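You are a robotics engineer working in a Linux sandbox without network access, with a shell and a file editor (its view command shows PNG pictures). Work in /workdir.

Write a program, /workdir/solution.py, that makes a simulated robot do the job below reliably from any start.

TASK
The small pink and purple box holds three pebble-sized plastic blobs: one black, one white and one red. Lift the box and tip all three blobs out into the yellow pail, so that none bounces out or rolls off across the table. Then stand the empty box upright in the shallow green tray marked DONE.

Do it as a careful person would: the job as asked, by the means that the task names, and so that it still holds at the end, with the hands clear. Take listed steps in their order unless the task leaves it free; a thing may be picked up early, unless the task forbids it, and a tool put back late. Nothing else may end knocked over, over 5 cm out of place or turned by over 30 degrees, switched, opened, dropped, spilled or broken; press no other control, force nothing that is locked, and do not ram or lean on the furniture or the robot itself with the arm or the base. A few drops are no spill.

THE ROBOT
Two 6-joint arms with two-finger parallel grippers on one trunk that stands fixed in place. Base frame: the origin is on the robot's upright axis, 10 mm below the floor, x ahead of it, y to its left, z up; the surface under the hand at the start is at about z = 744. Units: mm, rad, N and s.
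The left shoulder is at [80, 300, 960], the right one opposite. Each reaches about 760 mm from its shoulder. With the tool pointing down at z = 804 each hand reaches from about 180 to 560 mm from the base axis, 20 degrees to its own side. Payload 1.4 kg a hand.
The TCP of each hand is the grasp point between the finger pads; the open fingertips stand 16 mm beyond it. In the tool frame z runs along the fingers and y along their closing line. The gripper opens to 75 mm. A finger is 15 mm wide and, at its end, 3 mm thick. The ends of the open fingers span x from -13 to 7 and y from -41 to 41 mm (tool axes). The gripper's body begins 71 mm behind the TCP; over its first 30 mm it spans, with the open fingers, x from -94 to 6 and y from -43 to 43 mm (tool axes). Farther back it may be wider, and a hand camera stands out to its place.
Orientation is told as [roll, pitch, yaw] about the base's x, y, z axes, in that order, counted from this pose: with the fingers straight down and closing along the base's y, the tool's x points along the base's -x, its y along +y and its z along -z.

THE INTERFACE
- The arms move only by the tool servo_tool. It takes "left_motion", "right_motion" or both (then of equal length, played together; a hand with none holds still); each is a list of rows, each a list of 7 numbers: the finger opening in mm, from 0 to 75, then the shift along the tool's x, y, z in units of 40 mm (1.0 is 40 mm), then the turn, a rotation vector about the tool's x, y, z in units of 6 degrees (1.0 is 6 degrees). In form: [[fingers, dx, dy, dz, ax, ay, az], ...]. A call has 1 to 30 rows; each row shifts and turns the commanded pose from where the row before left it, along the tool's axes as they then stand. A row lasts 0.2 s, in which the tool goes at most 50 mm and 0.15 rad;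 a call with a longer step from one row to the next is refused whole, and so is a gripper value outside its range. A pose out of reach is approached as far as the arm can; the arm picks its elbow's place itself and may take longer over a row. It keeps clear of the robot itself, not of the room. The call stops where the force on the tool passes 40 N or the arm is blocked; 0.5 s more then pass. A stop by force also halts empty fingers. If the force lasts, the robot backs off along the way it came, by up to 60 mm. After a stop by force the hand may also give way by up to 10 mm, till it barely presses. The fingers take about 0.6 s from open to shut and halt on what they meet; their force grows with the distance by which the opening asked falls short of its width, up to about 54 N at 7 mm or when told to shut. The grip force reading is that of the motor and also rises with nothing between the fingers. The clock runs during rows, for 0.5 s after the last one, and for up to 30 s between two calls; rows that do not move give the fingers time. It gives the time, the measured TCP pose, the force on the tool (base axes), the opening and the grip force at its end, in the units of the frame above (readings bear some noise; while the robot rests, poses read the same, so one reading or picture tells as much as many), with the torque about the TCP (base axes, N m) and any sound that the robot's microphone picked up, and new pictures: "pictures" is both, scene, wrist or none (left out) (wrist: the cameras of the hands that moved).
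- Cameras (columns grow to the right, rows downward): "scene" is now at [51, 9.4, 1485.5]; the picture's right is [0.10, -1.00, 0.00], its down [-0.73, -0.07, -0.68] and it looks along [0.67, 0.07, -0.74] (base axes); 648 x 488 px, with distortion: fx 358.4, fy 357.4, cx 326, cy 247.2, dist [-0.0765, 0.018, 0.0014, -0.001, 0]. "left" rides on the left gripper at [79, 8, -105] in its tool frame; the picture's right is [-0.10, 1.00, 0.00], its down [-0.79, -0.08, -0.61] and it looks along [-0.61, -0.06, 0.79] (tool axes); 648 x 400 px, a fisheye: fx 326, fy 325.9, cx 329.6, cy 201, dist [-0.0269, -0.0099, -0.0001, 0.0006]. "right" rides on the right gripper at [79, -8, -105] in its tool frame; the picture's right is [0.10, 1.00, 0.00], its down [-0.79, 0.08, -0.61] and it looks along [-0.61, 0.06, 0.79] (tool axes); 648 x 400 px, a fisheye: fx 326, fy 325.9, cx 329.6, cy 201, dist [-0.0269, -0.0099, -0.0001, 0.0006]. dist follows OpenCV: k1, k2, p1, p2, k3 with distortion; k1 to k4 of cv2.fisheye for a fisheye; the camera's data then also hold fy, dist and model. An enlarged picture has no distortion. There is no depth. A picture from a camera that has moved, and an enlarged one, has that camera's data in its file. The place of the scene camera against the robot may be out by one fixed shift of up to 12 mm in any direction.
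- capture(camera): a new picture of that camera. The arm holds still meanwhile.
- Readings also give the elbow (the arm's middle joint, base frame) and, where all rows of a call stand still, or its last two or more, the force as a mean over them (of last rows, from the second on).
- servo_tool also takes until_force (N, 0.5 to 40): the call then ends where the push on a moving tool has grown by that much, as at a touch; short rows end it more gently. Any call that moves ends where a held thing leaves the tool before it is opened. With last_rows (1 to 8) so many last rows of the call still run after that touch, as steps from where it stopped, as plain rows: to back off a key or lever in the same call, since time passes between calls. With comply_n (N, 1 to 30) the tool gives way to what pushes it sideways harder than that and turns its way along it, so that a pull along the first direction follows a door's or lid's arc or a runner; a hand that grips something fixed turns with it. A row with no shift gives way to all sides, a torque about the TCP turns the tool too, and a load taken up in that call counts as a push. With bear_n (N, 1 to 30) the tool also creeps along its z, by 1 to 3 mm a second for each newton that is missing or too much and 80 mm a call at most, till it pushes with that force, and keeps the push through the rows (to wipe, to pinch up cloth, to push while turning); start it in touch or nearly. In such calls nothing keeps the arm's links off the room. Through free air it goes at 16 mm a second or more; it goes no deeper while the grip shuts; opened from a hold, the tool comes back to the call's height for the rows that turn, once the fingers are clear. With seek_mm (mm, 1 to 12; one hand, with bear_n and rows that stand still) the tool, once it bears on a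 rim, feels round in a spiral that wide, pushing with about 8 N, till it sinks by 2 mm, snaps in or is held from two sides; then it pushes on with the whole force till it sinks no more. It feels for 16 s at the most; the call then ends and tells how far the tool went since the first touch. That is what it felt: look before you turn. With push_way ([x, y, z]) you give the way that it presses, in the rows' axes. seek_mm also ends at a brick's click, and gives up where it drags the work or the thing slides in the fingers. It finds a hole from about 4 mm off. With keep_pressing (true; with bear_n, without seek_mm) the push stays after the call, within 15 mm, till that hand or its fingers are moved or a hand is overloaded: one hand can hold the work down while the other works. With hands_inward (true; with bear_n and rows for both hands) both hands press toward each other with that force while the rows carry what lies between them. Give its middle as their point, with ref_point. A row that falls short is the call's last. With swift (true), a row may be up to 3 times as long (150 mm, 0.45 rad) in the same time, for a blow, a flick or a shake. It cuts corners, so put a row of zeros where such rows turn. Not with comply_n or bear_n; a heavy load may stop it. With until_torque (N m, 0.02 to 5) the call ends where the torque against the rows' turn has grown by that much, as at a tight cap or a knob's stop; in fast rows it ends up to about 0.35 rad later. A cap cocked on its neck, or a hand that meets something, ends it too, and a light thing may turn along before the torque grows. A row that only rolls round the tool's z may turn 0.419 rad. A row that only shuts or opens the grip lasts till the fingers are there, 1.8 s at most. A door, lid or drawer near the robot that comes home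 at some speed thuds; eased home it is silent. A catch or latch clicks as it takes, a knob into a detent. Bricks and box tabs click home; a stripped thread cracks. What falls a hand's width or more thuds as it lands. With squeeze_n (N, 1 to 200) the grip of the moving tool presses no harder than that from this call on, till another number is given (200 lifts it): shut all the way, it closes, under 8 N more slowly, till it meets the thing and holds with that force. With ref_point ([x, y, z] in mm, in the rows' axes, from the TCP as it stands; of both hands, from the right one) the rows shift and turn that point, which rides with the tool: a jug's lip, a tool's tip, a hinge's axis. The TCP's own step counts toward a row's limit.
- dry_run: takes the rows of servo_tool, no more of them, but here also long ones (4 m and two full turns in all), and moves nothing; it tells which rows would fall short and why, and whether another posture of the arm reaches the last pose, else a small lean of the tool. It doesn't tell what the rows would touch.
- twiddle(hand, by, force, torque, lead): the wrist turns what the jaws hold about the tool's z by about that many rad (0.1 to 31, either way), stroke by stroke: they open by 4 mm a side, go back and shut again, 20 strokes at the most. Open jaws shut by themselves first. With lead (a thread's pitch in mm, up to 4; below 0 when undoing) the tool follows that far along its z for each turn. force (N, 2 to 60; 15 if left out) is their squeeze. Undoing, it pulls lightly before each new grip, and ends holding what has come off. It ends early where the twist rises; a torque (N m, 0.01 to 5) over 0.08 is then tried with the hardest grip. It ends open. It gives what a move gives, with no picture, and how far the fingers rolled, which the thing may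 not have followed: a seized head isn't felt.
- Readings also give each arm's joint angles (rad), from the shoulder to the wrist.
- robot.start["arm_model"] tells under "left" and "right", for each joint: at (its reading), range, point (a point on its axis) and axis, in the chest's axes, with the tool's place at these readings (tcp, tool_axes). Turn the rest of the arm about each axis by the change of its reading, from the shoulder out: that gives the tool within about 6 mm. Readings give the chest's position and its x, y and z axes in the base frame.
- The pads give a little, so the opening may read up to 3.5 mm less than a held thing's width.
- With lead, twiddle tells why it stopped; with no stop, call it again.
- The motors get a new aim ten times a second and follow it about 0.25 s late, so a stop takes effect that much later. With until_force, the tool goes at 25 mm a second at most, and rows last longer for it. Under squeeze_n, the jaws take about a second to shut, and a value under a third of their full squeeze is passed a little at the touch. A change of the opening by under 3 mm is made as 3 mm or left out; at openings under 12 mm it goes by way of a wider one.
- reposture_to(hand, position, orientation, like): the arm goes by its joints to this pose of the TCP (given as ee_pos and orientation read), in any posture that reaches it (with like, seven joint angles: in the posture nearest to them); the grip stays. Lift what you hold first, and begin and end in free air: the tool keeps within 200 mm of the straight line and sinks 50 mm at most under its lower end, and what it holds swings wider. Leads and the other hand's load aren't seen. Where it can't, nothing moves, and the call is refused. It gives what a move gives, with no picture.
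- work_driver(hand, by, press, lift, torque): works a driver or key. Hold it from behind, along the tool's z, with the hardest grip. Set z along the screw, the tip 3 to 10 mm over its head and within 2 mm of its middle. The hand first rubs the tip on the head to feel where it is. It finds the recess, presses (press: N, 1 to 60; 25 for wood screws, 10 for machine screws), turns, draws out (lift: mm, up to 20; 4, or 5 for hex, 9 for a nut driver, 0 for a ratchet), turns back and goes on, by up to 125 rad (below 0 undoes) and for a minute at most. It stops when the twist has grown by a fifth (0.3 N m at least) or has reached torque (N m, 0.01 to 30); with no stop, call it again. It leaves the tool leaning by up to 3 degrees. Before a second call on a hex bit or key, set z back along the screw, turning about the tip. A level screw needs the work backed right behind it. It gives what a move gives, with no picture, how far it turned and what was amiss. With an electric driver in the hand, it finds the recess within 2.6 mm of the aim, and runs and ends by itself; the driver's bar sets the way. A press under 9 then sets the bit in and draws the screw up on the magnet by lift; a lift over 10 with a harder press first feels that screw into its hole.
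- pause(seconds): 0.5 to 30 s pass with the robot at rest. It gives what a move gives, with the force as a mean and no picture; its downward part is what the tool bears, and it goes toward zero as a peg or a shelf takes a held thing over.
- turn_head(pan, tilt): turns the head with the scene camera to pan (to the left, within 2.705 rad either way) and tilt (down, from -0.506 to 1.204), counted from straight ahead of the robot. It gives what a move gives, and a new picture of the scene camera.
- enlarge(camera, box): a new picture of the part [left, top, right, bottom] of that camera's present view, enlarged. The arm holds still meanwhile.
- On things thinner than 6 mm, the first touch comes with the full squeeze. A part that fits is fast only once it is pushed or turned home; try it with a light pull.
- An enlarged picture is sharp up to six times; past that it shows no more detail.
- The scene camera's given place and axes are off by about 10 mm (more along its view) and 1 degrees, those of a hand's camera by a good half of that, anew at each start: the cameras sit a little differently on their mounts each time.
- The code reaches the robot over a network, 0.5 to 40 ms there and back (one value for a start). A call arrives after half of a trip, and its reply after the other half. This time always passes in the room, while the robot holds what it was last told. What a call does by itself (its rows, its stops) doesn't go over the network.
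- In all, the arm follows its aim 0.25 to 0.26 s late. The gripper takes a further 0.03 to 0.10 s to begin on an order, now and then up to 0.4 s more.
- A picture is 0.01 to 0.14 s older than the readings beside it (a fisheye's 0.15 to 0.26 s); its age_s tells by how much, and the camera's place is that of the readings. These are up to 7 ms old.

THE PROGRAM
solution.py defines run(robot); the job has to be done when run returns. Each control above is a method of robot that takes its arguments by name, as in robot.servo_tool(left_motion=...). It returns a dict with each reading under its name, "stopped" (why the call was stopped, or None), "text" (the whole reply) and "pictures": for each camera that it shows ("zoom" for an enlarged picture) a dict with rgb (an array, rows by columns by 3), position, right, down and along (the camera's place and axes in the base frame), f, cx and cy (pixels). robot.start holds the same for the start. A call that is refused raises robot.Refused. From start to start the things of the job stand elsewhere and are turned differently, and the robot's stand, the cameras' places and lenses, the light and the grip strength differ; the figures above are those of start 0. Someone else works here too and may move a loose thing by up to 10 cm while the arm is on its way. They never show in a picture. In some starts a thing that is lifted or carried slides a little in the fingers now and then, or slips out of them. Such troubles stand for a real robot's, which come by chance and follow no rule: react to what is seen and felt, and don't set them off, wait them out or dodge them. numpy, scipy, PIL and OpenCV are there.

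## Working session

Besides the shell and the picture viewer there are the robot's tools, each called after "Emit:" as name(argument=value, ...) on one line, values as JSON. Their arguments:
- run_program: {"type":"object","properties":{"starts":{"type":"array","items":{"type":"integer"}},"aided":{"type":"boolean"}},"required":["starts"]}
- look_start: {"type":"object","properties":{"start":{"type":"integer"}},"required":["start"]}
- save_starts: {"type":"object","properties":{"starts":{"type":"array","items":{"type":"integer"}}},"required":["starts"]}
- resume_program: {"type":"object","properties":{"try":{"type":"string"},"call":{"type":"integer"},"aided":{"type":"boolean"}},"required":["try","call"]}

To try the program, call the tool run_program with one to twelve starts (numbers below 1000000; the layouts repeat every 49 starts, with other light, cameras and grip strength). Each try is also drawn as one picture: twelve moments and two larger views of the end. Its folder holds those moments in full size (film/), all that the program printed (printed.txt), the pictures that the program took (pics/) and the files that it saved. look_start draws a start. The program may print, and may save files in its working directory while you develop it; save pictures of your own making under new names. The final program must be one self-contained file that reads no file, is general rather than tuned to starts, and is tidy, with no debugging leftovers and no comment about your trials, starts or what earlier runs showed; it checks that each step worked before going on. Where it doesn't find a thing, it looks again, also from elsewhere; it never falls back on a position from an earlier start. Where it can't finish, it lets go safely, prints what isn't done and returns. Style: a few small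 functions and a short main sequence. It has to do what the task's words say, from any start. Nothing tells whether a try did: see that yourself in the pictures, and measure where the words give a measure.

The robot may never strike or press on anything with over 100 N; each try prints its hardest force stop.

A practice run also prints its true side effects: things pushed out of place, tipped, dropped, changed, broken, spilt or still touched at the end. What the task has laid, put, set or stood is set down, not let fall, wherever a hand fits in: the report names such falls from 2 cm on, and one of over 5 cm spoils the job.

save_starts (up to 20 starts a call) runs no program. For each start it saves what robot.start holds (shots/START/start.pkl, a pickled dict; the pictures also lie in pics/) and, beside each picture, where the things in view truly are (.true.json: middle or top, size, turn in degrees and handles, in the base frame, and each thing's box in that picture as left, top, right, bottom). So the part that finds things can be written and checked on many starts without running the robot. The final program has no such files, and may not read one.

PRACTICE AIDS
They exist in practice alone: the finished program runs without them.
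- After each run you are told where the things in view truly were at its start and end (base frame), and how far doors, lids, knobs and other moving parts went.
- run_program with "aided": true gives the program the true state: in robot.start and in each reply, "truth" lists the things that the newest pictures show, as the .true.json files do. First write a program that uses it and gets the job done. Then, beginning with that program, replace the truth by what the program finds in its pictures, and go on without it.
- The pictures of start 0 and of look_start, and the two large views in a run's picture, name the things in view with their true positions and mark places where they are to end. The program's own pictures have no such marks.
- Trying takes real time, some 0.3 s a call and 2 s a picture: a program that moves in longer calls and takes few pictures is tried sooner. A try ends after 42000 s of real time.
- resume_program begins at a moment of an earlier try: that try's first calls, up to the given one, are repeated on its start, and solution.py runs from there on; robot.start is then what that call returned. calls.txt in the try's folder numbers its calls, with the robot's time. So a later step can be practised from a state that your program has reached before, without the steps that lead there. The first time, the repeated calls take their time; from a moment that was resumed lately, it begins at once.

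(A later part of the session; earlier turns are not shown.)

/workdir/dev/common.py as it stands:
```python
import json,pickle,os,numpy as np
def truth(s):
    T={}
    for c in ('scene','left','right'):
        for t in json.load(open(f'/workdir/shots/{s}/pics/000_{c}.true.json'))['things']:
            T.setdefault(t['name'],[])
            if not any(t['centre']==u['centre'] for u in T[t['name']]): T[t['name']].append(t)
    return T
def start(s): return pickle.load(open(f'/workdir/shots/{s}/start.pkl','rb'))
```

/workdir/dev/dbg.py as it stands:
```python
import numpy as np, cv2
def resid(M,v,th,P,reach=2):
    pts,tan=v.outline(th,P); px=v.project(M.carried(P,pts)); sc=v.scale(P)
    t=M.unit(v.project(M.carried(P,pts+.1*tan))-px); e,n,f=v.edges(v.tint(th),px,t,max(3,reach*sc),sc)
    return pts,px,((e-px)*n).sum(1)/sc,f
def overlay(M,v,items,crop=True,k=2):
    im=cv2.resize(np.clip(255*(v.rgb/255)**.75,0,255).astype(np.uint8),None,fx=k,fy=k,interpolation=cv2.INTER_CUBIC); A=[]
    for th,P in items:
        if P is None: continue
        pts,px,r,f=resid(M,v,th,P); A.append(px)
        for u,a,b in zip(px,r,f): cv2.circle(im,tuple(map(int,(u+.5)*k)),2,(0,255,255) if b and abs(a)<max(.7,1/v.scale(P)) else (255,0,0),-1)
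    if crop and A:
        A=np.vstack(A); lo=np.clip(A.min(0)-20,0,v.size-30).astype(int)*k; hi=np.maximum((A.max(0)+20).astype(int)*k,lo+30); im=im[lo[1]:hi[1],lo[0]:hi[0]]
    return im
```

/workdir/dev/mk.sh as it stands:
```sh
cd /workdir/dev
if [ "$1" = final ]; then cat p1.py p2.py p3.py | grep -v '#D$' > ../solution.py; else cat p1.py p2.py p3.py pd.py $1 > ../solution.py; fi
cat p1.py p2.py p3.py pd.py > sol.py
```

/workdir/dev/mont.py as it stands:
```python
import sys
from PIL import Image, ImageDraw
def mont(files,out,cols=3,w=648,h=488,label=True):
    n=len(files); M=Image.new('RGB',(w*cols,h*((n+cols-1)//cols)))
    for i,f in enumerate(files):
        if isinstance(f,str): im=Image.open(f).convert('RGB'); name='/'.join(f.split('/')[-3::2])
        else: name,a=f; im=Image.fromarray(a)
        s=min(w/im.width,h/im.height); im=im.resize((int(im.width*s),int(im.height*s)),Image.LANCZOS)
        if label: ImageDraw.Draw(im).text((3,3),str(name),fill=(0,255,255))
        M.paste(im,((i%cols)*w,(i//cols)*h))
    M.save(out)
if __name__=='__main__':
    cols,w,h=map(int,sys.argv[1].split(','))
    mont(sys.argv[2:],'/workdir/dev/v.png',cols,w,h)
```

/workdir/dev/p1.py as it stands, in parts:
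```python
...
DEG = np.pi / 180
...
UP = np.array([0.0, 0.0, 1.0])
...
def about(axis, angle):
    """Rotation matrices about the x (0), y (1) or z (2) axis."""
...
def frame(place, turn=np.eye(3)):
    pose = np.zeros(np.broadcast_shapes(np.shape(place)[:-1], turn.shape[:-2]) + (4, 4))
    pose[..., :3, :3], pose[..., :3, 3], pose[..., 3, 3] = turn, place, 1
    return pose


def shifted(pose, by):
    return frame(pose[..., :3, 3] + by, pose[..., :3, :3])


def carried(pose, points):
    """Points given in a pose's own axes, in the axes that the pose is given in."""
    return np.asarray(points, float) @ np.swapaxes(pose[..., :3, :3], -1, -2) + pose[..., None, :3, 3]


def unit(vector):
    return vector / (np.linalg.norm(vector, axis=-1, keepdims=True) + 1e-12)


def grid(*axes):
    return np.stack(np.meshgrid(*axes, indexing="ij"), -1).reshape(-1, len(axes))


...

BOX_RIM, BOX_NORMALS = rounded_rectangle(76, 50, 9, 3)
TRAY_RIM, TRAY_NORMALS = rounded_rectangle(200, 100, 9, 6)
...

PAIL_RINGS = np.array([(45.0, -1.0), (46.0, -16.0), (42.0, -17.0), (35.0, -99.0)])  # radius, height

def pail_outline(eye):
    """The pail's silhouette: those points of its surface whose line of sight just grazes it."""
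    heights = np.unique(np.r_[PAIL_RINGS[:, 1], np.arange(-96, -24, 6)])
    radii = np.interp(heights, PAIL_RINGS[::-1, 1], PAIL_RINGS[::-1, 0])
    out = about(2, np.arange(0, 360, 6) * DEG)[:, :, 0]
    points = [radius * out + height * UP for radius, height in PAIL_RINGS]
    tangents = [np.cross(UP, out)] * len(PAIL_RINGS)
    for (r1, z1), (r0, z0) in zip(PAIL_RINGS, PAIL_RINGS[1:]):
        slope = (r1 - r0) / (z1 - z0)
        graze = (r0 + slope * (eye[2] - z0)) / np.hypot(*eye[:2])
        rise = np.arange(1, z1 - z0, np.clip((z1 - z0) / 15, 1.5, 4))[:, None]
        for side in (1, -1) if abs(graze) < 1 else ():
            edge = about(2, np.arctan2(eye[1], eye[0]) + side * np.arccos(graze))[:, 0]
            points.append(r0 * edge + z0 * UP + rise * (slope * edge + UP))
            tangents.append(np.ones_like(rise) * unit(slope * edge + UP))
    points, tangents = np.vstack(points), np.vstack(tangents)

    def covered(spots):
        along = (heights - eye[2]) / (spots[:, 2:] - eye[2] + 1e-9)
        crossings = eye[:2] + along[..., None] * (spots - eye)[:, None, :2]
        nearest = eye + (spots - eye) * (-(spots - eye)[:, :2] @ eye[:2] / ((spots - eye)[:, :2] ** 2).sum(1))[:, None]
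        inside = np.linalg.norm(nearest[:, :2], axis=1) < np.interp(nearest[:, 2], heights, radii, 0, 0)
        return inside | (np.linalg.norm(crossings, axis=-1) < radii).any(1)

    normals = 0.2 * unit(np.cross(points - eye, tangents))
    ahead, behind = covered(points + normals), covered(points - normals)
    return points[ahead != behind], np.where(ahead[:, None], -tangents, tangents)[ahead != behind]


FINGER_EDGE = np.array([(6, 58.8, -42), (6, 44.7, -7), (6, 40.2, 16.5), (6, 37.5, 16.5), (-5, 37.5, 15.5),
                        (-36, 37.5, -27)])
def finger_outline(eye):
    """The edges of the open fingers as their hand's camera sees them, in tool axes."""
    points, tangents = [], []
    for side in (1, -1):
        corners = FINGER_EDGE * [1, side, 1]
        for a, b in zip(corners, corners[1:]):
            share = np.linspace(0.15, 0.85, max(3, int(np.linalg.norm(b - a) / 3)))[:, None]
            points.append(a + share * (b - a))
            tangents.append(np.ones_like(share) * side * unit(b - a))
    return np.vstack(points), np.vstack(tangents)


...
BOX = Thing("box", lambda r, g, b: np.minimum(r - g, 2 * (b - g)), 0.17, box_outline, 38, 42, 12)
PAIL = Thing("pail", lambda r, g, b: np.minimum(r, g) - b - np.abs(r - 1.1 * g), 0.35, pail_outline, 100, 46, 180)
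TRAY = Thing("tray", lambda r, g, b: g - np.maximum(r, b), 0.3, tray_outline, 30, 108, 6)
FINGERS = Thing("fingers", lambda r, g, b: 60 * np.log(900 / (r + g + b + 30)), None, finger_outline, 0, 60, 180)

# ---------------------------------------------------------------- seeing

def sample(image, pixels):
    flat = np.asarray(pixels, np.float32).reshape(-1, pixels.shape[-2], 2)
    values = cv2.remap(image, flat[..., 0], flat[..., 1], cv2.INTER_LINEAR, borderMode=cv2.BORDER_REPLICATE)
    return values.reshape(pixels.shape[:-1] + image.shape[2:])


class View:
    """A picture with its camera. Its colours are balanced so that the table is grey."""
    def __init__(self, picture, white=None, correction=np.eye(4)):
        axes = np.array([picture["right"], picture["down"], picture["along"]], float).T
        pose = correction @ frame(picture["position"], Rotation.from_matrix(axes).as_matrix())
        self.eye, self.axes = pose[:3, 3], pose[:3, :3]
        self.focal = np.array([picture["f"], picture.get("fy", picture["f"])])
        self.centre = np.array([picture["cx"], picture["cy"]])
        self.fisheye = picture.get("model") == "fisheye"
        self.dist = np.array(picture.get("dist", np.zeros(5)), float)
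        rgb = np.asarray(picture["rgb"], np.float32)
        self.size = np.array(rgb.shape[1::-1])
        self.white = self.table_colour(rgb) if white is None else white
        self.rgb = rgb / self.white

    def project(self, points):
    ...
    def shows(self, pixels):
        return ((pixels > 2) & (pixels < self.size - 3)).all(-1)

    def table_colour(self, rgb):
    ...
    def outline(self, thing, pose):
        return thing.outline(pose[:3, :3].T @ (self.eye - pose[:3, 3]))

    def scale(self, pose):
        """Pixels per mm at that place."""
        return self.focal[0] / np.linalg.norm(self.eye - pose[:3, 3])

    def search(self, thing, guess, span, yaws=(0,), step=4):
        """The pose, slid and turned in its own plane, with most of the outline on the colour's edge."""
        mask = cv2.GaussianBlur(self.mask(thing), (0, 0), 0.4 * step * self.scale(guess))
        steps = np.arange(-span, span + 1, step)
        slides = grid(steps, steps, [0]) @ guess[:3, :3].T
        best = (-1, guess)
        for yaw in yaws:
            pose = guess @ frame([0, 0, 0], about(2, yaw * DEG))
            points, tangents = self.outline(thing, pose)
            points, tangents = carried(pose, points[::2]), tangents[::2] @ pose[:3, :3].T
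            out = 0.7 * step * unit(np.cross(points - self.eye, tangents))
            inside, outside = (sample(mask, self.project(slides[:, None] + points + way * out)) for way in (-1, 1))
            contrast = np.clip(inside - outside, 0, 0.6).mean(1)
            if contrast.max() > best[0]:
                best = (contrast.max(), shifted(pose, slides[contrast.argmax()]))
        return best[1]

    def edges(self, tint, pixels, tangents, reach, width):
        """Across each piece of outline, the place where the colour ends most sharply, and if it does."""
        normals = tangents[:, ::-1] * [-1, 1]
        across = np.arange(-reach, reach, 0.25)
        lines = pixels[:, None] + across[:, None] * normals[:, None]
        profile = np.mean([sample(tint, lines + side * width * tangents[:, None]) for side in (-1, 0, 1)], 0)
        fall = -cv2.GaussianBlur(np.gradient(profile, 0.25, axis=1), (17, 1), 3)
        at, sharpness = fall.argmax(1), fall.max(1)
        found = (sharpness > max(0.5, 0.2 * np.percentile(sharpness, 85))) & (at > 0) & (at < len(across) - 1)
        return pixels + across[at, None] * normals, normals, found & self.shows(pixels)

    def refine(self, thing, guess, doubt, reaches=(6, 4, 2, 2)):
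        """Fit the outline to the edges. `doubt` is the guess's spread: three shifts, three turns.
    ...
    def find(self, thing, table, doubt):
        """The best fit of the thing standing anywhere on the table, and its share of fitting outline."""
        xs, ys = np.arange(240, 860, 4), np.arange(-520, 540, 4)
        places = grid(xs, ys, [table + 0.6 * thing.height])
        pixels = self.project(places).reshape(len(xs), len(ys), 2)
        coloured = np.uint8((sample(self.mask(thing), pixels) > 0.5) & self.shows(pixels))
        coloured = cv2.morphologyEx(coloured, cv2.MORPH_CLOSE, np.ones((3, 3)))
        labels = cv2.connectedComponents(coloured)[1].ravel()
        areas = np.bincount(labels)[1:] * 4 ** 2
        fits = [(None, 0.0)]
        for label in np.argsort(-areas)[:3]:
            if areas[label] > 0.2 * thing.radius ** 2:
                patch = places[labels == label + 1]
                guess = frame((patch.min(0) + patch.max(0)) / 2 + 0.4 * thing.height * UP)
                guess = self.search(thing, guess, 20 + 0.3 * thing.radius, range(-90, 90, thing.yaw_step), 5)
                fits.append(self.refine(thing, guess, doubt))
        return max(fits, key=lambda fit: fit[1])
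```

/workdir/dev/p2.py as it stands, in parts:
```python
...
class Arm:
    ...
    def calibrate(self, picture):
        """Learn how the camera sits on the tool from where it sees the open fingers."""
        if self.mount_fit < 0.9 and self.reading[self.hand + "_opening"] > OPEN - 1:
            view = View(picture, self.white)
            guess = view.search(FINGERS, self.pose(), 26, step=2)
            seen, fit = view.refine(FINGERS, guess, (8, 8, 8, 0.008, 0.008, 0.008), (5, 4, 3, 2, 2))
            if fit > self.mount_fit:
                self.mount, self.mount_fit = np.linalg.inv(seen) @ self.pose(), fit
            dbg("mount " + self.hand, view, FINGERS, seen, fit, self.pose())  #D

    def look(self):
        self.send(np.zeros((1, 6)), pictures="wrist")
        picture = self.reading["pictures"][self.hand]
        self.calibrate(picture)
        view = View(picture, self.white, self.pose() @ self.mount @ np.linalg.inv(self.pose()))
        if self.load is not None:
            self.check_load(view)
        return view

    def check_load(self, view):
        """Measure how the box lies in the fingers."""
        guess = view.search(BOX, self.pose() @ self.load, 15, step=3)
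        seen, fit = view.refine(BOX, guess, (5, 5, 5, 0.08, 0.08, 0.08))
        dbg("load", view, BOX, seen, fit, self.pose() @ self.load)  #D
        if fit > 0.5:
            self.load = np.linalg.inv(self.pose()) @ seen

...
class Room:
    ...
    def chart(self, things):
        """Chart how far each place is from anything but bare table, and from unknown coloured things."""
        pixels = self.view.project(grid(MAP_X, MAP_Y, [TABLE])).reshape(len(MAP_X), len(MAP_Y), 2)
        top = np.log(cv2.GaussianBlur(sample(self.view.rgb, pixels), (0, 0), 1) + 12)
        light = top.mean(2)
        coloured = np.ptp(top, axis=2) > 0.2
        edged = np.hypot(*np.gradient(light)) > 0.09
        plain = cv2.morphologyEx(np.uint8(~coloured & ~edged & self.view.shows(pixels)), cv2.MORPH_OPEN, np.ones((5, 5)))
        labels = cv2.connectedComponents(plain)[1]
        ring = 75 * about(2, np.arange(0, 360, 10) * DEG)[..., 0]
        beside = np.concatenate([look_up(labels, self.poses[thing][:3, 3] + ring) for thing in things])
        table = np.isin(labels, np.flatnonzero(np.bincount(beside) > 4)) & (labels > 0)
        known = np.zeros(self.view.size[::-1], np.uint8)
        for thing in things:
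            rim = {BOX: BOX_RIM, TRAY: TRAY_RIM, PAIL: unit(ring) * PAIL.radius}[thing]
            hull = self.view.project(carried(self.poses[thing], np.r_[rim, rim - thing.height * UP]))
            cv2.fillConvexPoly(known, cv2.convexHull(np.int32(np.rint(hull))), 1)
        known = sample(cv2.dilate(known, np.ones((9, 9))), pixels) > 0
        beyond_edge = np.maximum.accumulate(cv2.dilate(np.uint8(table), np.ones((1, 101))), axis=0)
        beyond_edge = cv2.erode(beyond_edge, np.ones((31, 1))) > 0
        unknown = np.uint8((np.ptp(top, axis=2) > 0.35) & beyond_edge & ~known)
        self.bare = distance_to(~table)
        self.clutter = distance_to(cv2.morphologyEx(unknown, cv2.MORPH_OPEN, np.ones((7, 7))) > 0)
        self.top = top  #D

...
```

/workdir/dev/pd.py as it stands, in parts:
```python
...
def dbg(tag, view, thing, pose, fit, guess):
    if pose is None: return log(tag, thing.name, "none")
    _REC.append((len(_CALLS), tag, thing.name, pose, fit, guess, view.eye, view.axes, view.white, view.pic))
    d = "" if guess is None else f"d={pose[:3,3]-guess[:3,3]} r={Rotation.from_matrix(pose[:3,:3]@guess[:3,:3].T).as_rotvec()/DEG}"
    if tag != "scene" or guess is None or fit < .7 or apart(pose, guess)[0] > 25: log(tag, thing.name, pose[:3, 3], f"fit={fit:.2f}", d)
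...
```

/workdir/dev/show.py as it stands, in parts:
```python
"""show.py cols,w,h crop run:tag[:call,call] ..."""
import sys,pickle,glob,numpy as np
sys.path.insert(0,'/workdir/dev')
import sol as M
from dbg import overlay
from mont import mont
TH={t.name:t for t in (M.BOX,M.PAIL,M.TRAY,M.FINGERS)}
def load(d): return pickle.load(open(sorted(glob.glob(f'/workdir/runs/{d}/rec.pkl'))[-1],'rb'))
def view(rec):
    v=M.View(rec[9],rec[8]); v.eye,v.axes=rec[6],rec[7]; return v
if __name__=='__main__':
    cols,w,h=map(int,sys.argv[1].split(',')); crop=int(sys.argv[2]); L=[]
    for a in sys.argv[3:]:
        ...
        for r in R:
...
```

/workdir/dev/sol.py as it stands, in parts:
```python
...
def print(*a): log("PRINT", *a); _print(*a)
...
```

View /workdir/dev/v.png

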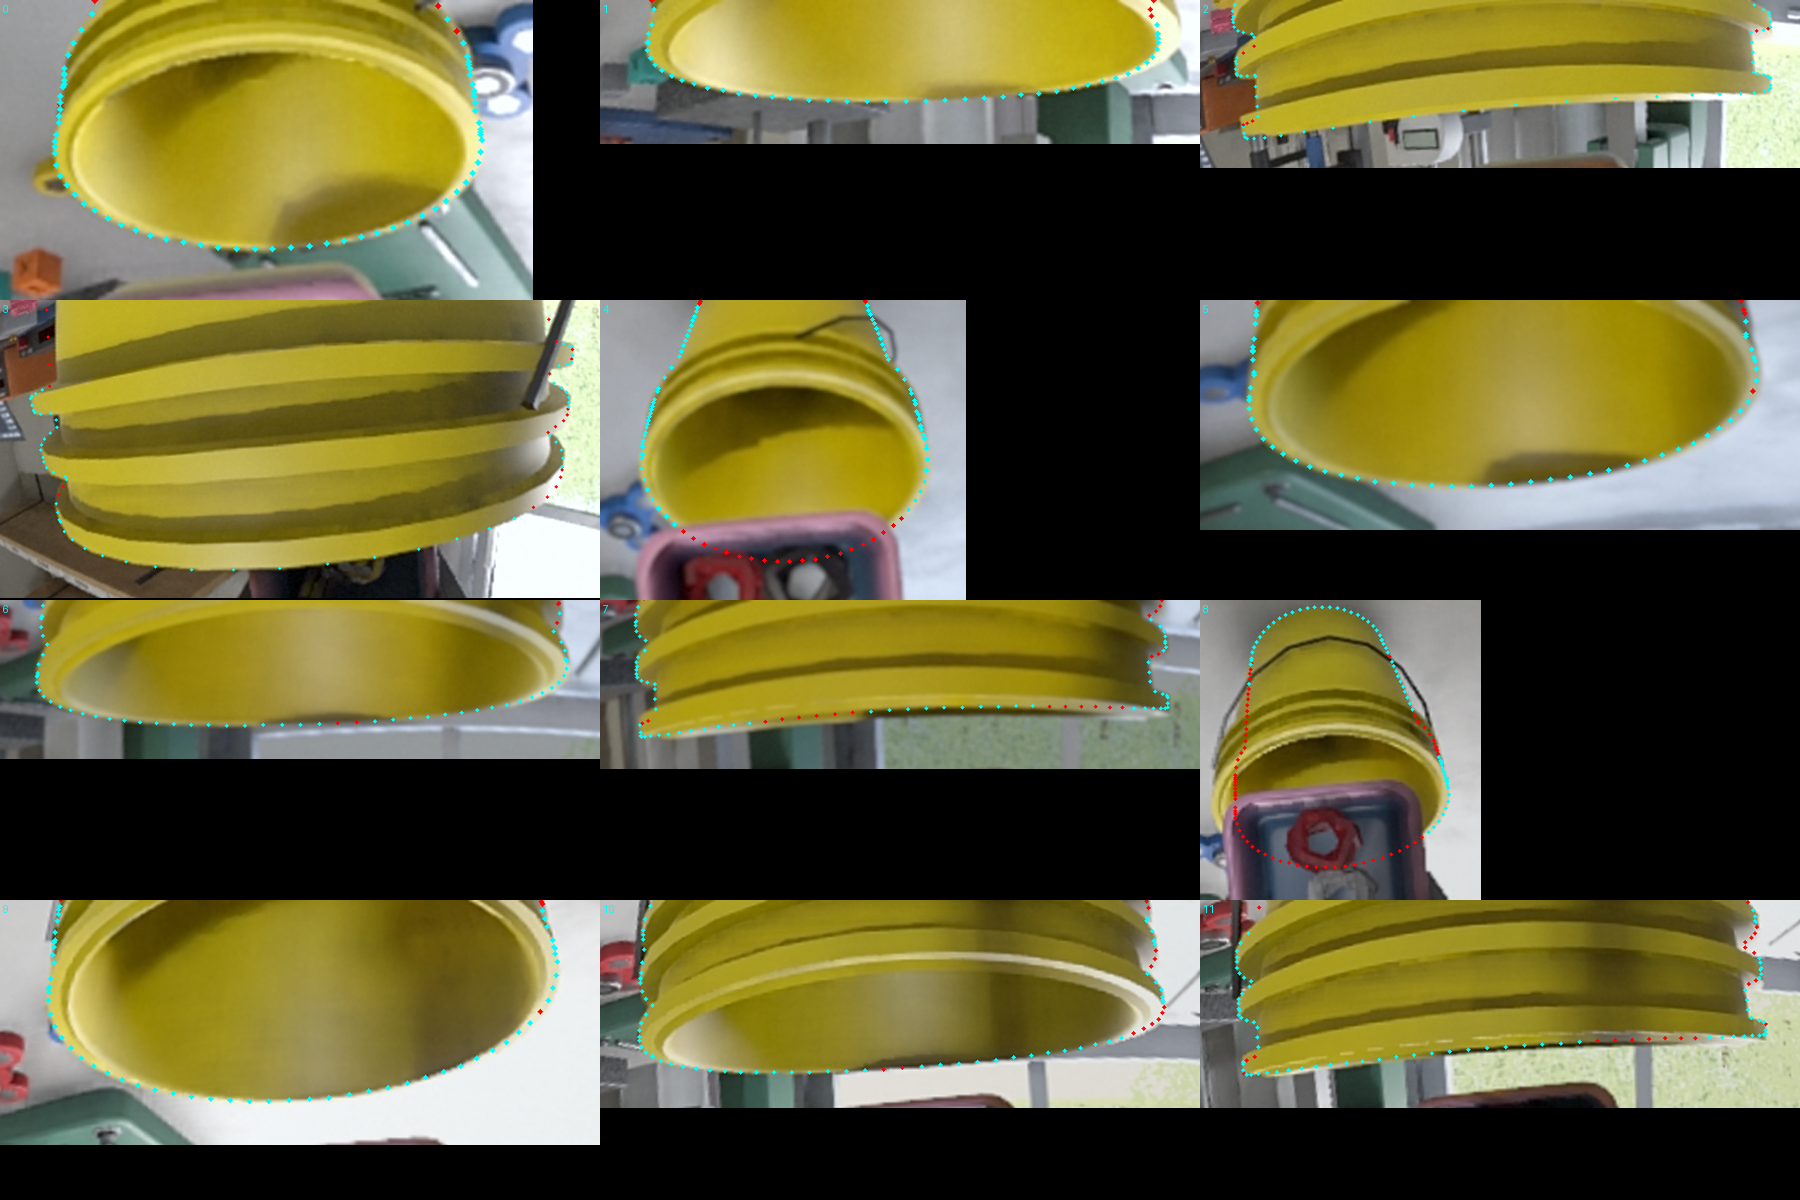

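```bash
cd /workdir && grep -B6 -A8 PRINT runs/009_start1/log.txt | cut -c1-150; python3 -c "
import sys; sys.path.insert(0,'dev')
from common import *
T=truth(5)
for k in T:
    if 'pail' in k: print(k,T[k])
"
python3 - <<'E'
s=open('/workdir/dev/p1.py').read()
a=s.index("    def search("); b=s.index("    def edges(")
s=s[:a]+'''    def search(self, thing, guess, spans, step=4, turns=(0,), axis=2):
        """The pose near the guess with most of the outline on the colour's edge.

        Tries slides of up to `spans` mm along the thing's axes and `turns` (degrees) about one of them.
        """
        mask = cv2.GaussianBlur(self.mask(thing), (0, 0), 0.4 * step * self.scale(guess))
        slides = grid(*(step * np.arange(-(span // step), span // step + 1) for span in spans)) @ guess[:3, :3].T
        nearness = 1 - 0.1 * np.linalg.norm(slides, axis=1) / max(spans)
        best = (-1, guess)
        for turn in turns:
            pose = guess @ frame([0, 0, 0], about(axis, turn * DEG))
            points, tangents = self.outline(thing, pose)
            points, tangents = carried(pose, points[::2]), tangents[::2] @ pose[:3, :3].T
            out = 0.7 * step * unit(np.cross(points - self.eye, tangents))
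            inside, outside = (self.project(slides[:, None] + points + way * out) for way in (-1, 1))
            contrast = np.clip(sample(mask, inside) - sample(mask, outside), 0, 0.6) * self.shows(outside)
            scores = contrast.mean(1) * nearness
            if scores.max() > best[0]:
                best = (scores.max(), shifted(pose, slides[scores.argmax()]))
        return best[1]

'''+s[b:]
s=s.replace('''        return ((pixels > 2) & (pixels < self.size - 3)).all(-1)
''','''        return ((pixels > 2) & (pixels < self.size - 3)).all(-1) & (sample(self.hidden, pixels) == 0)

    def cover(self, points, margin):
        """The pixels that a convex body with these corners takes up, and a margin round them."""
        covered = np.zeros(self.size[::-1], np.uint8)
        hull = cv2.convexHull(np.int32(np.rint(self.project(points))))
        return cv2.polylines(cv2.fillConvexPoly(covered, hull, 1), [hull], True, 1, 2 * margin)
''')
s=s.replace('''        self.size = np.array(rgb.shape[1::-1])
''','''        self.size = np.array(rgb.shape[1::-1])
        self.hidden = np.zeros(rgb.shape[:2], np.uint8)
''')
s=s.replace('''                guess = self.search(thing, guess, 20 + 0.3 * thing.radius, range(-90, 90, thing.yaw_step), 5)
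''','''                span = 20 + 0.3 * thing.radius
                guess = self.search(thing, guess, (span, span, 0), 5, range(-90, 90, thing.yaw_step))
''')
open('/workdir/dev/p1.py','w').write(s)
s=open('/workdir/dev/p2.py').read()
s=s.replace("view.search(FINGERS, self.pose(), 26, step=2)","view.search(FINGERS, self.pose(), (26, 26, 0), 2)")
s=s.replace("view.search(BOX, self.pose() @ self.load, 15, step=3)","view.search(BOX, self.pose() @ self.load, (24, 3, 24), 3, range(-20, 21, 10), axis=1)")
a=s.index("        known = np.zeros(self.view.size"); b=s.index("        beyond_edge = np.max")
s=s[:a]+'''        known = np.zeros_like(table)
        for thing in things:
            known |= sample(self.view.cover(corners(thing, self.poses[thing]), 4), pixels) > 0
'''+s[b:]
s=s.replace('''            self.check_load(view)
''','''            self.check_load(view)
            view.hidden |= view.cover(corners(BOX, self.pose() @ self.load), 10)
''')
open('/workdir/dev/p2.py','w').write(s)
s=open('/workdir/dev/p1.py').read()
s=s.replace('''

# ---------------------------------------------------------------- seeing
''','''

def corners(thing, pose):
    """Points round the thing's rim and foot."""
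    rim = {BOX: BOX_RIM, TRAY: TRAY_RIM, PAIL: PAIL.radius * CIRCLE}[thing]
    return carried(pose, np.r_[rim, rim - thing.height * UP])


# ---------------------------------------------------------------- seeing
''')
s=s.replace('''BOX_RIM, BOX_NORMALS =''','''CIRCLE = about(2, np.arange(0, 360, 6) * DEG)[:, :, 0]
BOX_RIM, BOX_NORMALS =''')
s=s.replace('''    out = about(2, np.arange(0, 360, 6) * DEG)[:, :, 0]
    points = [radius * out + height * UP for radius, height in PAIL_RINGS]
    tangents = [np.cross(UP, out)] * len(PAIL_RINGS)
''','''    points = [radius * CIRCLE + height * UP for radius, height in PAIL_RINGS]
    tangents = [np.cross(UP, CIRCLE)] * len(PAIL_RINGS)
''')
s=s.replace('''        corners = FINGER_EDGE * [1, side, 1]
        for a, b in zip(corners, corners[1:]):''','''        edge = FINGER_EDGE * [1, side, 1]
        for a, b in zip(edge, edge[1:]):''')
open('/workdir/dev/p1.py','w').write(s)
E
sh dev/mk.sh; cat > dev/t.py <<'E'
import sys,pickle; sys.path.insert(0,'/workdir/dev')
import numpy as np, sol as M
from show import load, view
from dbg import resid, overlay
from mont import mont
def rings(p):
    R,t,w0,w1,z1,z2,r1,r2=p; w=lambda z:w0+(w1-w0)*(-z/100); L=[(R,-.2),(R,-t),(w(-t),-t-.1)]
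    for z,r in((z1,r1),(z2,r2)): L+=[(w(z),z+.1),(r,z),(r,z-t),(w(z-t),z-t-.1)]
    return np.array(L+[(w1,-99.5)])
base=np.array([42.5,2.2,40.15,34,-9.3,-17,42.4,42.3])
M.PAIL_RINGS=rings(base)
V=[]
r=[r for r in load('009_start2')[0] if r[1]=='pail'][0]; v=view(r); V.append([v,v.search(M.PAIL,r[5],(40,40,24))])
for s in (14,17):
    p=pickle.load(open(f'/workdir/runs/006_start{s}/out.pkl','rb'))['pail']
    p=p['pictures']['zoom'] if 'pictures' in p else p
    from common import start,truth
    v=M.View(p,M.View(start(s)['pictures']['scene']).white); g=M.frame(np.array(truth(s)['small pail'][0]['centre'])+[0,0,50]); V.append([v,v.search(M.PAIL,g,(40,40,0))])
for k in (1,1.02,1.035,1.05):
  for w1 in (33,34,35,36,37):
    p=base*k; p[3]=w1; M.PAIL_RINGS=rings(p); o=[]
    for v,P in V:
        Q,f=v.refine(M.PAIL,P,(15,15,15,.03,.03,.001),(10,6,4,2,2))
        pts,px,r,ok=resid(M,v,M.PAIL,Q); o.append(round(float((ok*np.exp(-(r/.7)**2)).mean()),2))
    print(k,w1,o)
E
python3 dev/t.py
```

```text
[67] scene tray [ 502.9 -252.4  749.6] fit=0.69 d=[  9.   -6.  -15.4] r=[0.1 0.1 0. ]
[67] ways [('r', 0, 0.2), ('r', 10, 0.0), ('r', 20, 0.2), ('r', 30, 0.4)]
[67] take right 10 0.1 direct 0.1 relay 0.4
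[68] route right 0.0 0.0 0.0 0.5 0.7 0.0
[70] mount right fingers [467.8 -47.3 841.2] fit=0.98 d=[-2.   0.4  6.4] r=[-0.3 -0.   0.1]
[70] box box [422.3 -50.4 772.5] fit=0.36 d=[-47.7  -5.4  -0.5] r=[-0.2  0.4  1.4]
[70] PRINT Setback: the box is not where it was
[72] scene box [403.1 -72.6 767.7] fit=0.92 d=[-66.9 -27.6  -5.3] r=[  -0.     0.  -178.9]
[73] ways [('r', 0, 0.2), ('r', 10, 0.0), ('r', 20, 0.2), ('r', 30, 0.4)]
[73] take right 10 0.1 direct 0.1 relay 1.0
[73] route right 0.0 0.0 0.0 0.5 0.7 0.0
[75] box box [400.7 -67.5 772. ] fit=1.00 d=[ 0.2  4.4 -1. ] r=[-0.5  0.7 -0.7]
[77] box box [400.8 -66.2 771.7] fit=1.00 d=[ 0.1  1.2 -0.3] r=[ 0.1 -0.4 -0.1]
[83] load box [397.6 -67.  791.7] fit=0.95 d=[0.7 0.8 1.6] r=[ 0.1 -0.3  0.1]
[84] scene tray [ 491.1 -253.4  765. ] fit=0.33 d=[-2.8 -7.  -0. ] r=[ 0.  -0.  -0.3]
small pail [{'name': 'small pail', 'centre': [590.0, 6.0, 782.0], 'size': [92.0, 88.0, 100.0], 'yaw': 23.0, 'tilt': 0, 'foot_top_z': [731.0, 832.0], 'box': [351, 245, 386, 289]}]
1 33 [0.35, 0.37, 0.6]
1 34 [0.35, 0.53, 0.6]
1 35 [0.32, 0.48, 0.53]
1 36 [0.25, 0.45, 0.48]
1 37 [0.21, 0.42, 0.43]
1.02 33 [0.32, 0.47, 0.89]
1.02 34 [0.37, 0.56, 0.75]
1.02 35 [0.35, 0.53, 0.59]
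1.02 36 [0.31, 0.47, 0.49]
1.02 37 [0.25, 0.44, 0.45]
1.035 33 [0.35, 0.58, 0.91]
1.035 34 [0.33, 0.68, 0.83]
1.035 35 [0.35, 0.56, 0.7]
1.035 36 [0.32, 0.51, 0.53]
1.035 37 [0.27, 0.46, 0.46]
1.05 33 [0.42, 0.88, 0.91]
1.05 34 [0.33, 0.65, 0.9]
1.05 35 [0.32, 0.59, 0.75]
1.05 36 [0.32, 0.53, 0.65]
1.05 37 [0.29, 0.49, 0.57]
```

```bash
cd /workdir && python3 - <<'E'
s=open('/workdir/dev/p1.py').read()
a=s.index("PAIL_RINGS ="); b=s.index("\n",a)
s=s[:a]+'''# Radius and height along the pail's side: its rim, two ribs and the tapering wall.
PAIL_RINGS = np.array([(44, -0.2), (44, -2.6), (41.5, -2.7), (41, -9.4), (43.8, -9.5), (43.8, -12), (40.8, -12.1),
                       (40.3, -17.5), (43.4, -17.6), (43.4, -20), (40, -20.1), (33, -99.5)])'''+s[b:]
s=s.replace("pail_outline, 100, 46, 180","pail_outline, 100, 45, 180")
open('/workdir/dev/p1.py','w').write(s)
s=open('/workdir/dev/pd.py').read()
s=s.replace("view.white, view.pic))","view.white, view.pic, np.packbits(view.hidden)))")
open('/workdir/dev/pd.py','w').write(s)
s=open('/workdir/dev/show.py').read()
s=s.replace("v.eye,v.axes=rec[6],rec[7]; return v","v.eye,v.axes=rec[6],rec[7]\n    if len(rec)>10: v.hidden=np.unpackbits(rec[10]).reshape(v.hidden.shape)\n    return v")
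open('/workdir/dev/show.py','w').write(s)
E
sh dev/mk.sh; cat > dev/t.py <<'E'
import sys,pickle,time; sys.path.insert(0,'/workdir/dev')
import numpy as np, sol as M
from show import load, view
from dbg import resid, overlay
from mont import mont
L=[]
for d in ('009_start0','009_start1','009_start2'):
    R,C=load(d); P=None
    for i,r in enumerate(R):
        if r[1]=='pail':
            v=view(r); B=R[i-1][3]; v.hidden|=v.cover(M.corners(M.BOX,B),10); t=time.time()
            g=v.search(M.PAIL,r[5],(40,40,25),5) if P is None else v.search(M.PAIL,P,(10,10,8),2)
            P,f=v.refine(M.PAIL,g,(6,6,6,.04,.04,.001),(6,4,2,2))
            T={t['name']:t for t in C[r[0]-1][2]['truth']}
            tr=np.array(T['small pail']['centre'])+[0,0,50]-T['small printed box']['centre'] if 'small pail' in T else None
            print(d,r[0],round(f,2),P[:3,3],'rel',P[:3,3]-M.carried(B,[[0,0,-19]])[0],'true',tr,'tilt',np.degrees(np.arccos(P[:3,2]@B[:3,2])).round(1),np.degrees(np.arccos(B[2,2])).round(1),T['small printed box']['tilt'],round(time.time()-t,1))
            L.append((r[0],overlay(M,v,[(M.PAIL,P)])))
mont(L,'/workdir/dev/v.png',4,400,200)
E
python3 dev/t.py
```

```text
009_start0 59 0.91 [648.6  23.2 850.3] rel [ 14.9   0.8 -73.6] true [ 28. -10. -82.] tilt 59.3 59.0 61 0.1
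009_start0 64 0.96 [658.3  21.4 844.5] rel [-13.1   8.8 -70.9] true [ -7.   2. -73.] tilt 81.0 80.4 82 0.1
009_start0 69 0.9 [658.4  22.8 839.9] rel [-40.6  20.9 -60.9] true [-33.  11. -59.] tilt 95.8 93.3 94 0.1
009_start0 71 0.71 [659.2  22.4 837.9] rel [-37.5  19.9 -55.5] true [-31.  10. -51.] tilt 99.6 98.4 100 0.1
009_start1 38 1.0 [608.9 107.8 842.6] rel [ 19.8  -3.9 -81.4] true [ 34. -13. -93.] tilt 54.8 57.1 62 0.1
009_start1 42 0.93 [613.9 106.3 837.9] rel [-17.8   7.4 -63.4] true [ -8.  -1. -69.] tilt 81.1 80.7 84 0.1
009_start1 46 0.95 [616.3 106.6 834.7] rel [-40.7  16.3 -55. ] true [-30.   9. -57.] tilt 90.7 91.2 92 0.1
009_start1 48 0.71 [616.8 106.5 832. ] rel [-37.6  13.8 -58.6] true [-26.   4. -55.] tilt 105.8 104.8 101 0.1
009_start2 46 0.66 [602.1 133.1 870.9] rel [ 35.4 -12.1 -55.3] true [ 38.  -9. -71.] tilt 57.6 58.8 58 0.1
009_start2 50 0.97 [594.3 142.1 864.6] rel [-37.5   9.2 -56. ] true [-31.   5. -59.] tilt 72.7 77.1 77 0.1
009_start2 54 0.8 [591.  143.3 864.6] rel [-45.1  13.3 -51.8] true [-39.   9. -49.] tilt 86.3 91.9 91 0.1
009_start2 59 0.8 [588.1 143.6 863. ] rel [-45.7  14.3 -57. ] true [-36.   9. -49.] tilt 95.7 101.0 96 0.1
```

View /workdir/dev/v.png

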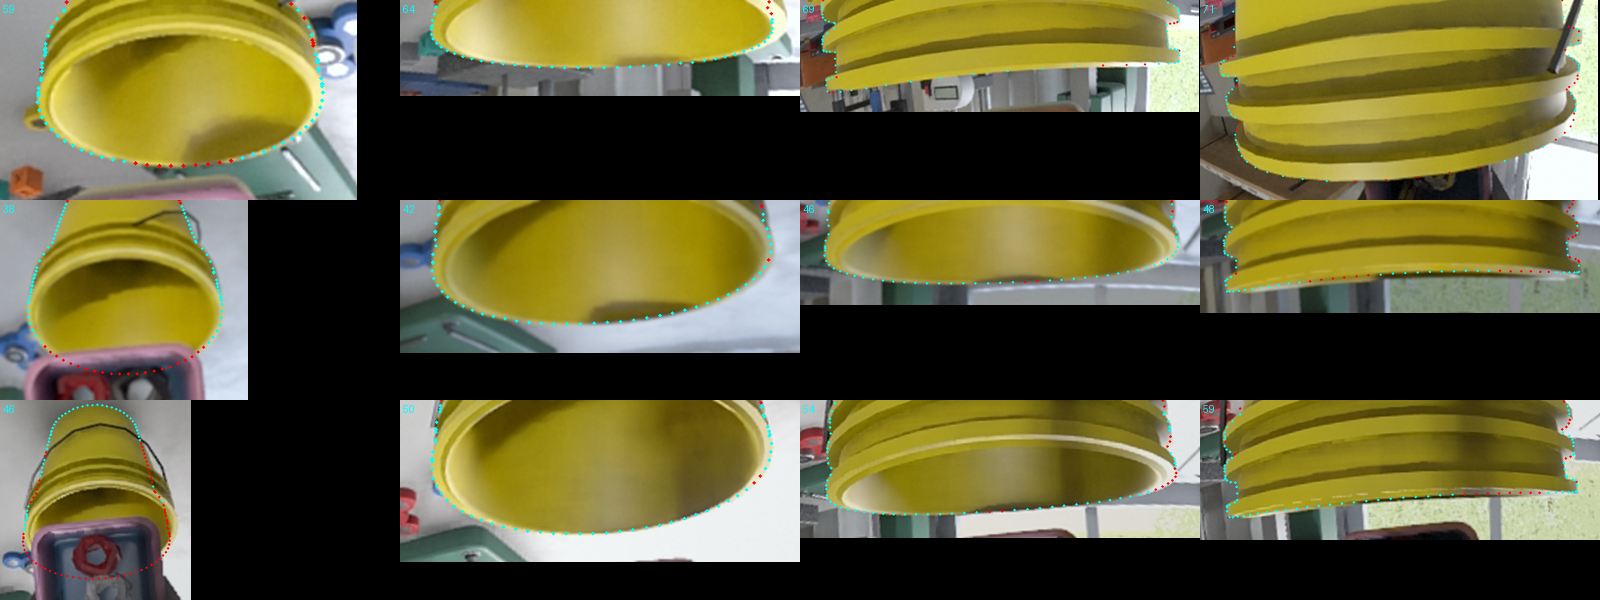

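```bash
cd /workdir && cat > dev/t2.py <<'E'
import sys,pickle; sys.path.insert(0,'/workdir/dev')
import numpy as np, sol as M
from show import load, view
from dbg import resid, overlay
from mont import mont
from common import start,truth
B=M.PAIL_RINGS.copy()
V=[]
R=load('009_start2')[0]; i=[i for i,r in enumerate(R) if r[1]=='pail'][0]; r=R[i]; v=view(r); v.hidden|=v.cover(M.corners(M.BOX,R[i-1][3]),10); V.append([v,v.search(M.PAIL,r[5],(40,40,24)),None])
for s in (14,17,0):
    p=pickle.load(open(f'/workdir/runs/006_start{s}/out.pkl','rb'))['pail'] if s else pickle.load(open(f'/workdir/runs/004_start0/out.pkl','rb'))[1]
    p=p['pictures']['zoom'] if 'pictures' in p else p
    v=M.View(p,M.View(start(s)['pictures']['scene']).white); g=M.frame(np.array(truth(s)['small pail'][0]['centre'])+[0,0,50]); V.append([v,v.search(M.PAIL,g,(40,40,0)),g])
L=[]
for Rr in (44,45,46,47,48,49):
  for w1 in (32,33,34,35):
    P=B*Rr/44; P[-1]=(w1,-99.7); M.PAIL_RINGS=P; o=[]
    for v,P,g in V:
        Q,f=v.refine(M.PAIL,P,(25,25,25,.03,.03,.001),(10,6,4,2,2,1.5,1.5))
        pts,px,r,ok=resid(M,v,M.PAIL,Q); o.append(round(float((ok*np.exp(-(r/.7)**2)).mean()),2))
        if g is not None: o.append(int(np.linalg.norm(Q[:3,3]-v.eye)-np.linalg.norm(g[:3,3]-v.eye)))
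        if Rr==47 and w1==33: L.append((Rr,overlay(M,v,[(M.PAIL,Q)])))
    print(Rr,w1,o)
mont(L,'/workdir/dev/v.png',4,400,500)
E
python3 dev/t2.py
```

```text
44 32 [0.42, 0.76, -64, 0.83, -48, 0.75, -78]
44 33 [0.41, 0.87, -62, 0.87, -46, 0.81, -77]
44 34 [0.36, 0.64, -40, 0.8, -44, 0.7, -47]
44 35 [0.34, 0.56, -22, 0.69, -44, 0.68, -43]
45 32 [0.5, 0.76, -50, 0.79, -32, 0.77, -63]
45 33 [0.42, 0.87, -48, 0.88, -31, 0.8, -60]
45 34 [0.43, 0.88, -45, 0.87, -29, 0.85, -58]
45 35 [0.34, 0.66, -22, 0.75, -29, 0.7, -27]
46 32 [0.52, 0.75, -33, 0.75, -16, 0.76, -44]
46 33 [0.53, 0.84, -32, 0.84, -16, 0.83, -44]
46 34 [0.51, 0.92, -31, 0.9, -15, 0.9, -41]
46 35 [0.42, 0.86, -28, 0.84, -12, 0.84, -39]
47 32 [0.52, 0.72, -19, 0.71, -1, 0.73, -29]
47 33 [0.54, 0.77, -17, 0.78, 0, 0.8, -27]
47 34 [0.54, 0.89, -16, 0.89, 0, 0.91, -26]
47 35 [0.44, 0.92, -13, 0.9, 2, 0.92, -23]
48 32 [0.5, 0.65, -4, 0.65, 14, 0.65, -14]
48 33 [0.53, 0.71, -3, 0.71, 14, 0.72, -12]
48 34 [0.55, 0.82, -2, 0.81, 15, 0.84, -11]
48 35 [0.58, 0.93, 0, 0.89, 17, 0.93, -8]
49 32 [0.56, 0.58, 13, 0.56, 30, 0.57, 7]
49 33 [0.58, 0.62, 11, 0.63, 30, 0.61, 6]
49 34 [0.55, 0.71, 11, 0.71, 30, 0.72, 6]
49 35 [0.61, 0.86, 13, 0.83, 32, 0.86, 7]
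```

View /workdir/dev/v.png

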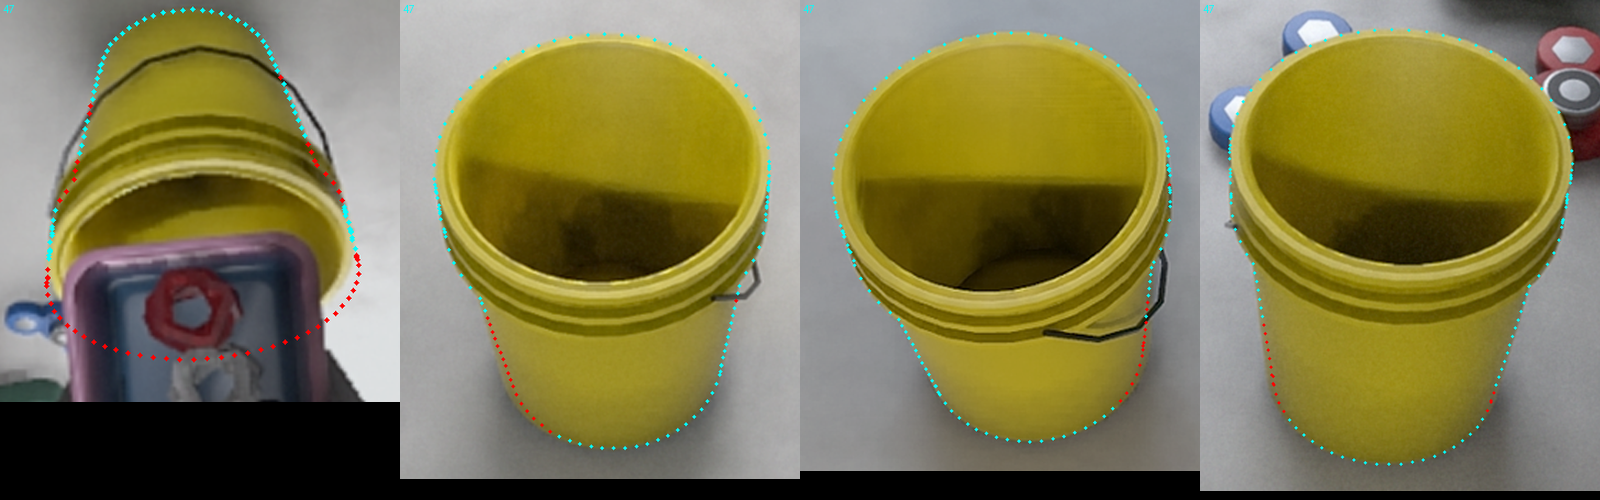

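```bash
cd /workdir && python3 - <<'E'
s=open('/workdir/dev/p1.py').read()
a=s.index("PAIL_RINGS ="); b=s.index("\n\n",a)
s=s[:a]+'''PAIL_RINGS = np.array([(48, -0.2), (48, -3), (45.3, -3.1), (44.6, -10.3), (47.6, -10.4), (47.6, -13.2), (44.3, -13.3),
                       (43.7, -19.1), (46.8, -19.2), (46.8, -22), (43.4, -22.1), (35.4, -99.7)])'''+s[b:]
s=s.replace("pail_outline, 100, 45, 180","pail_outline, 100, 48, 180")
open('/workdir/dev/p1.py','w').write(s)
E
sh dev/mk.sh; python3 dev/t.py
```

```text
009_start0 59 0.83 [660.9  16.1 841.5] rel [ 27.3  -6.2 -82.4] true [ 28. -10. -82.] tilt 59.2 59.0 61 0.1
009_start0 64 0.96 [668.2  15.6 840.8] rel [ -3.2   3.  -74.5] true [ -7.   2. -73.] tilt 80.9 80.4 82 0.1
009_start0 69 0.84 [664.8  18.2 839.8] rel [-34.2  16.3 -61. ] true [-33.  11. -59.] tilt 95.9 93.3 94 0.1
009_start0 71 0.56 [665.3  17.9 839.9] rel [-31.3  15.4 -53.5] true [-31.  10. -51.] tilt 99.3 98.4 100 0.1
009_start1 38 0.89 [621.9 102.8 830.9] rel [ 32.7  -8.9 -93.1] true [ 34. -13. -93.] tilt 56.7 57.1 62 0.1
009_start1 42 0.92 [624.3 102.3 832.6] rel [ -7.4   3.4 -68.7] true [ -8.  -1. -69.] tilt 81.3 80.7 84 0.1
009_start1 46 0.94 [624.5 103.6 832.6] rel [-32.5  13.2 -57.1] true [-30.   9. -57.] tilt 90.8 91.2 92 0.1
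009_start1 48 0.71 [624.7 103.1 831.5] rel [-29.7  10.4 -59.1] true [-26.   4. -55.] tilt 105.8 104.8 101 0.1
009_start2 46 0.8 [608.4 134.8 860.6] rel [ 41.6 -10.5 -65.6] true [ 38.  -9. -71.] tilt 54.1 58.8 58 0.1
009_start2 50 0.97 [604.6 138.8 859.3] rel [-27.3   6.  -61.4] true [-31.   5. -59.] tilt 72.1 77.1 77 0.1
009_start2 54 0.75 [603.  137.6 863.3] rel [-33.1   7.6 -53.1] true [-39.   9. -49.] tilt 86.0 91.9 91 0.1
009_start2 59 0.72 [596.8 140.6 863.7] rel [-37.   11.3 -56.3] true [-36.   9. -49.] tilt 95.8 101.0 96 0.1
```

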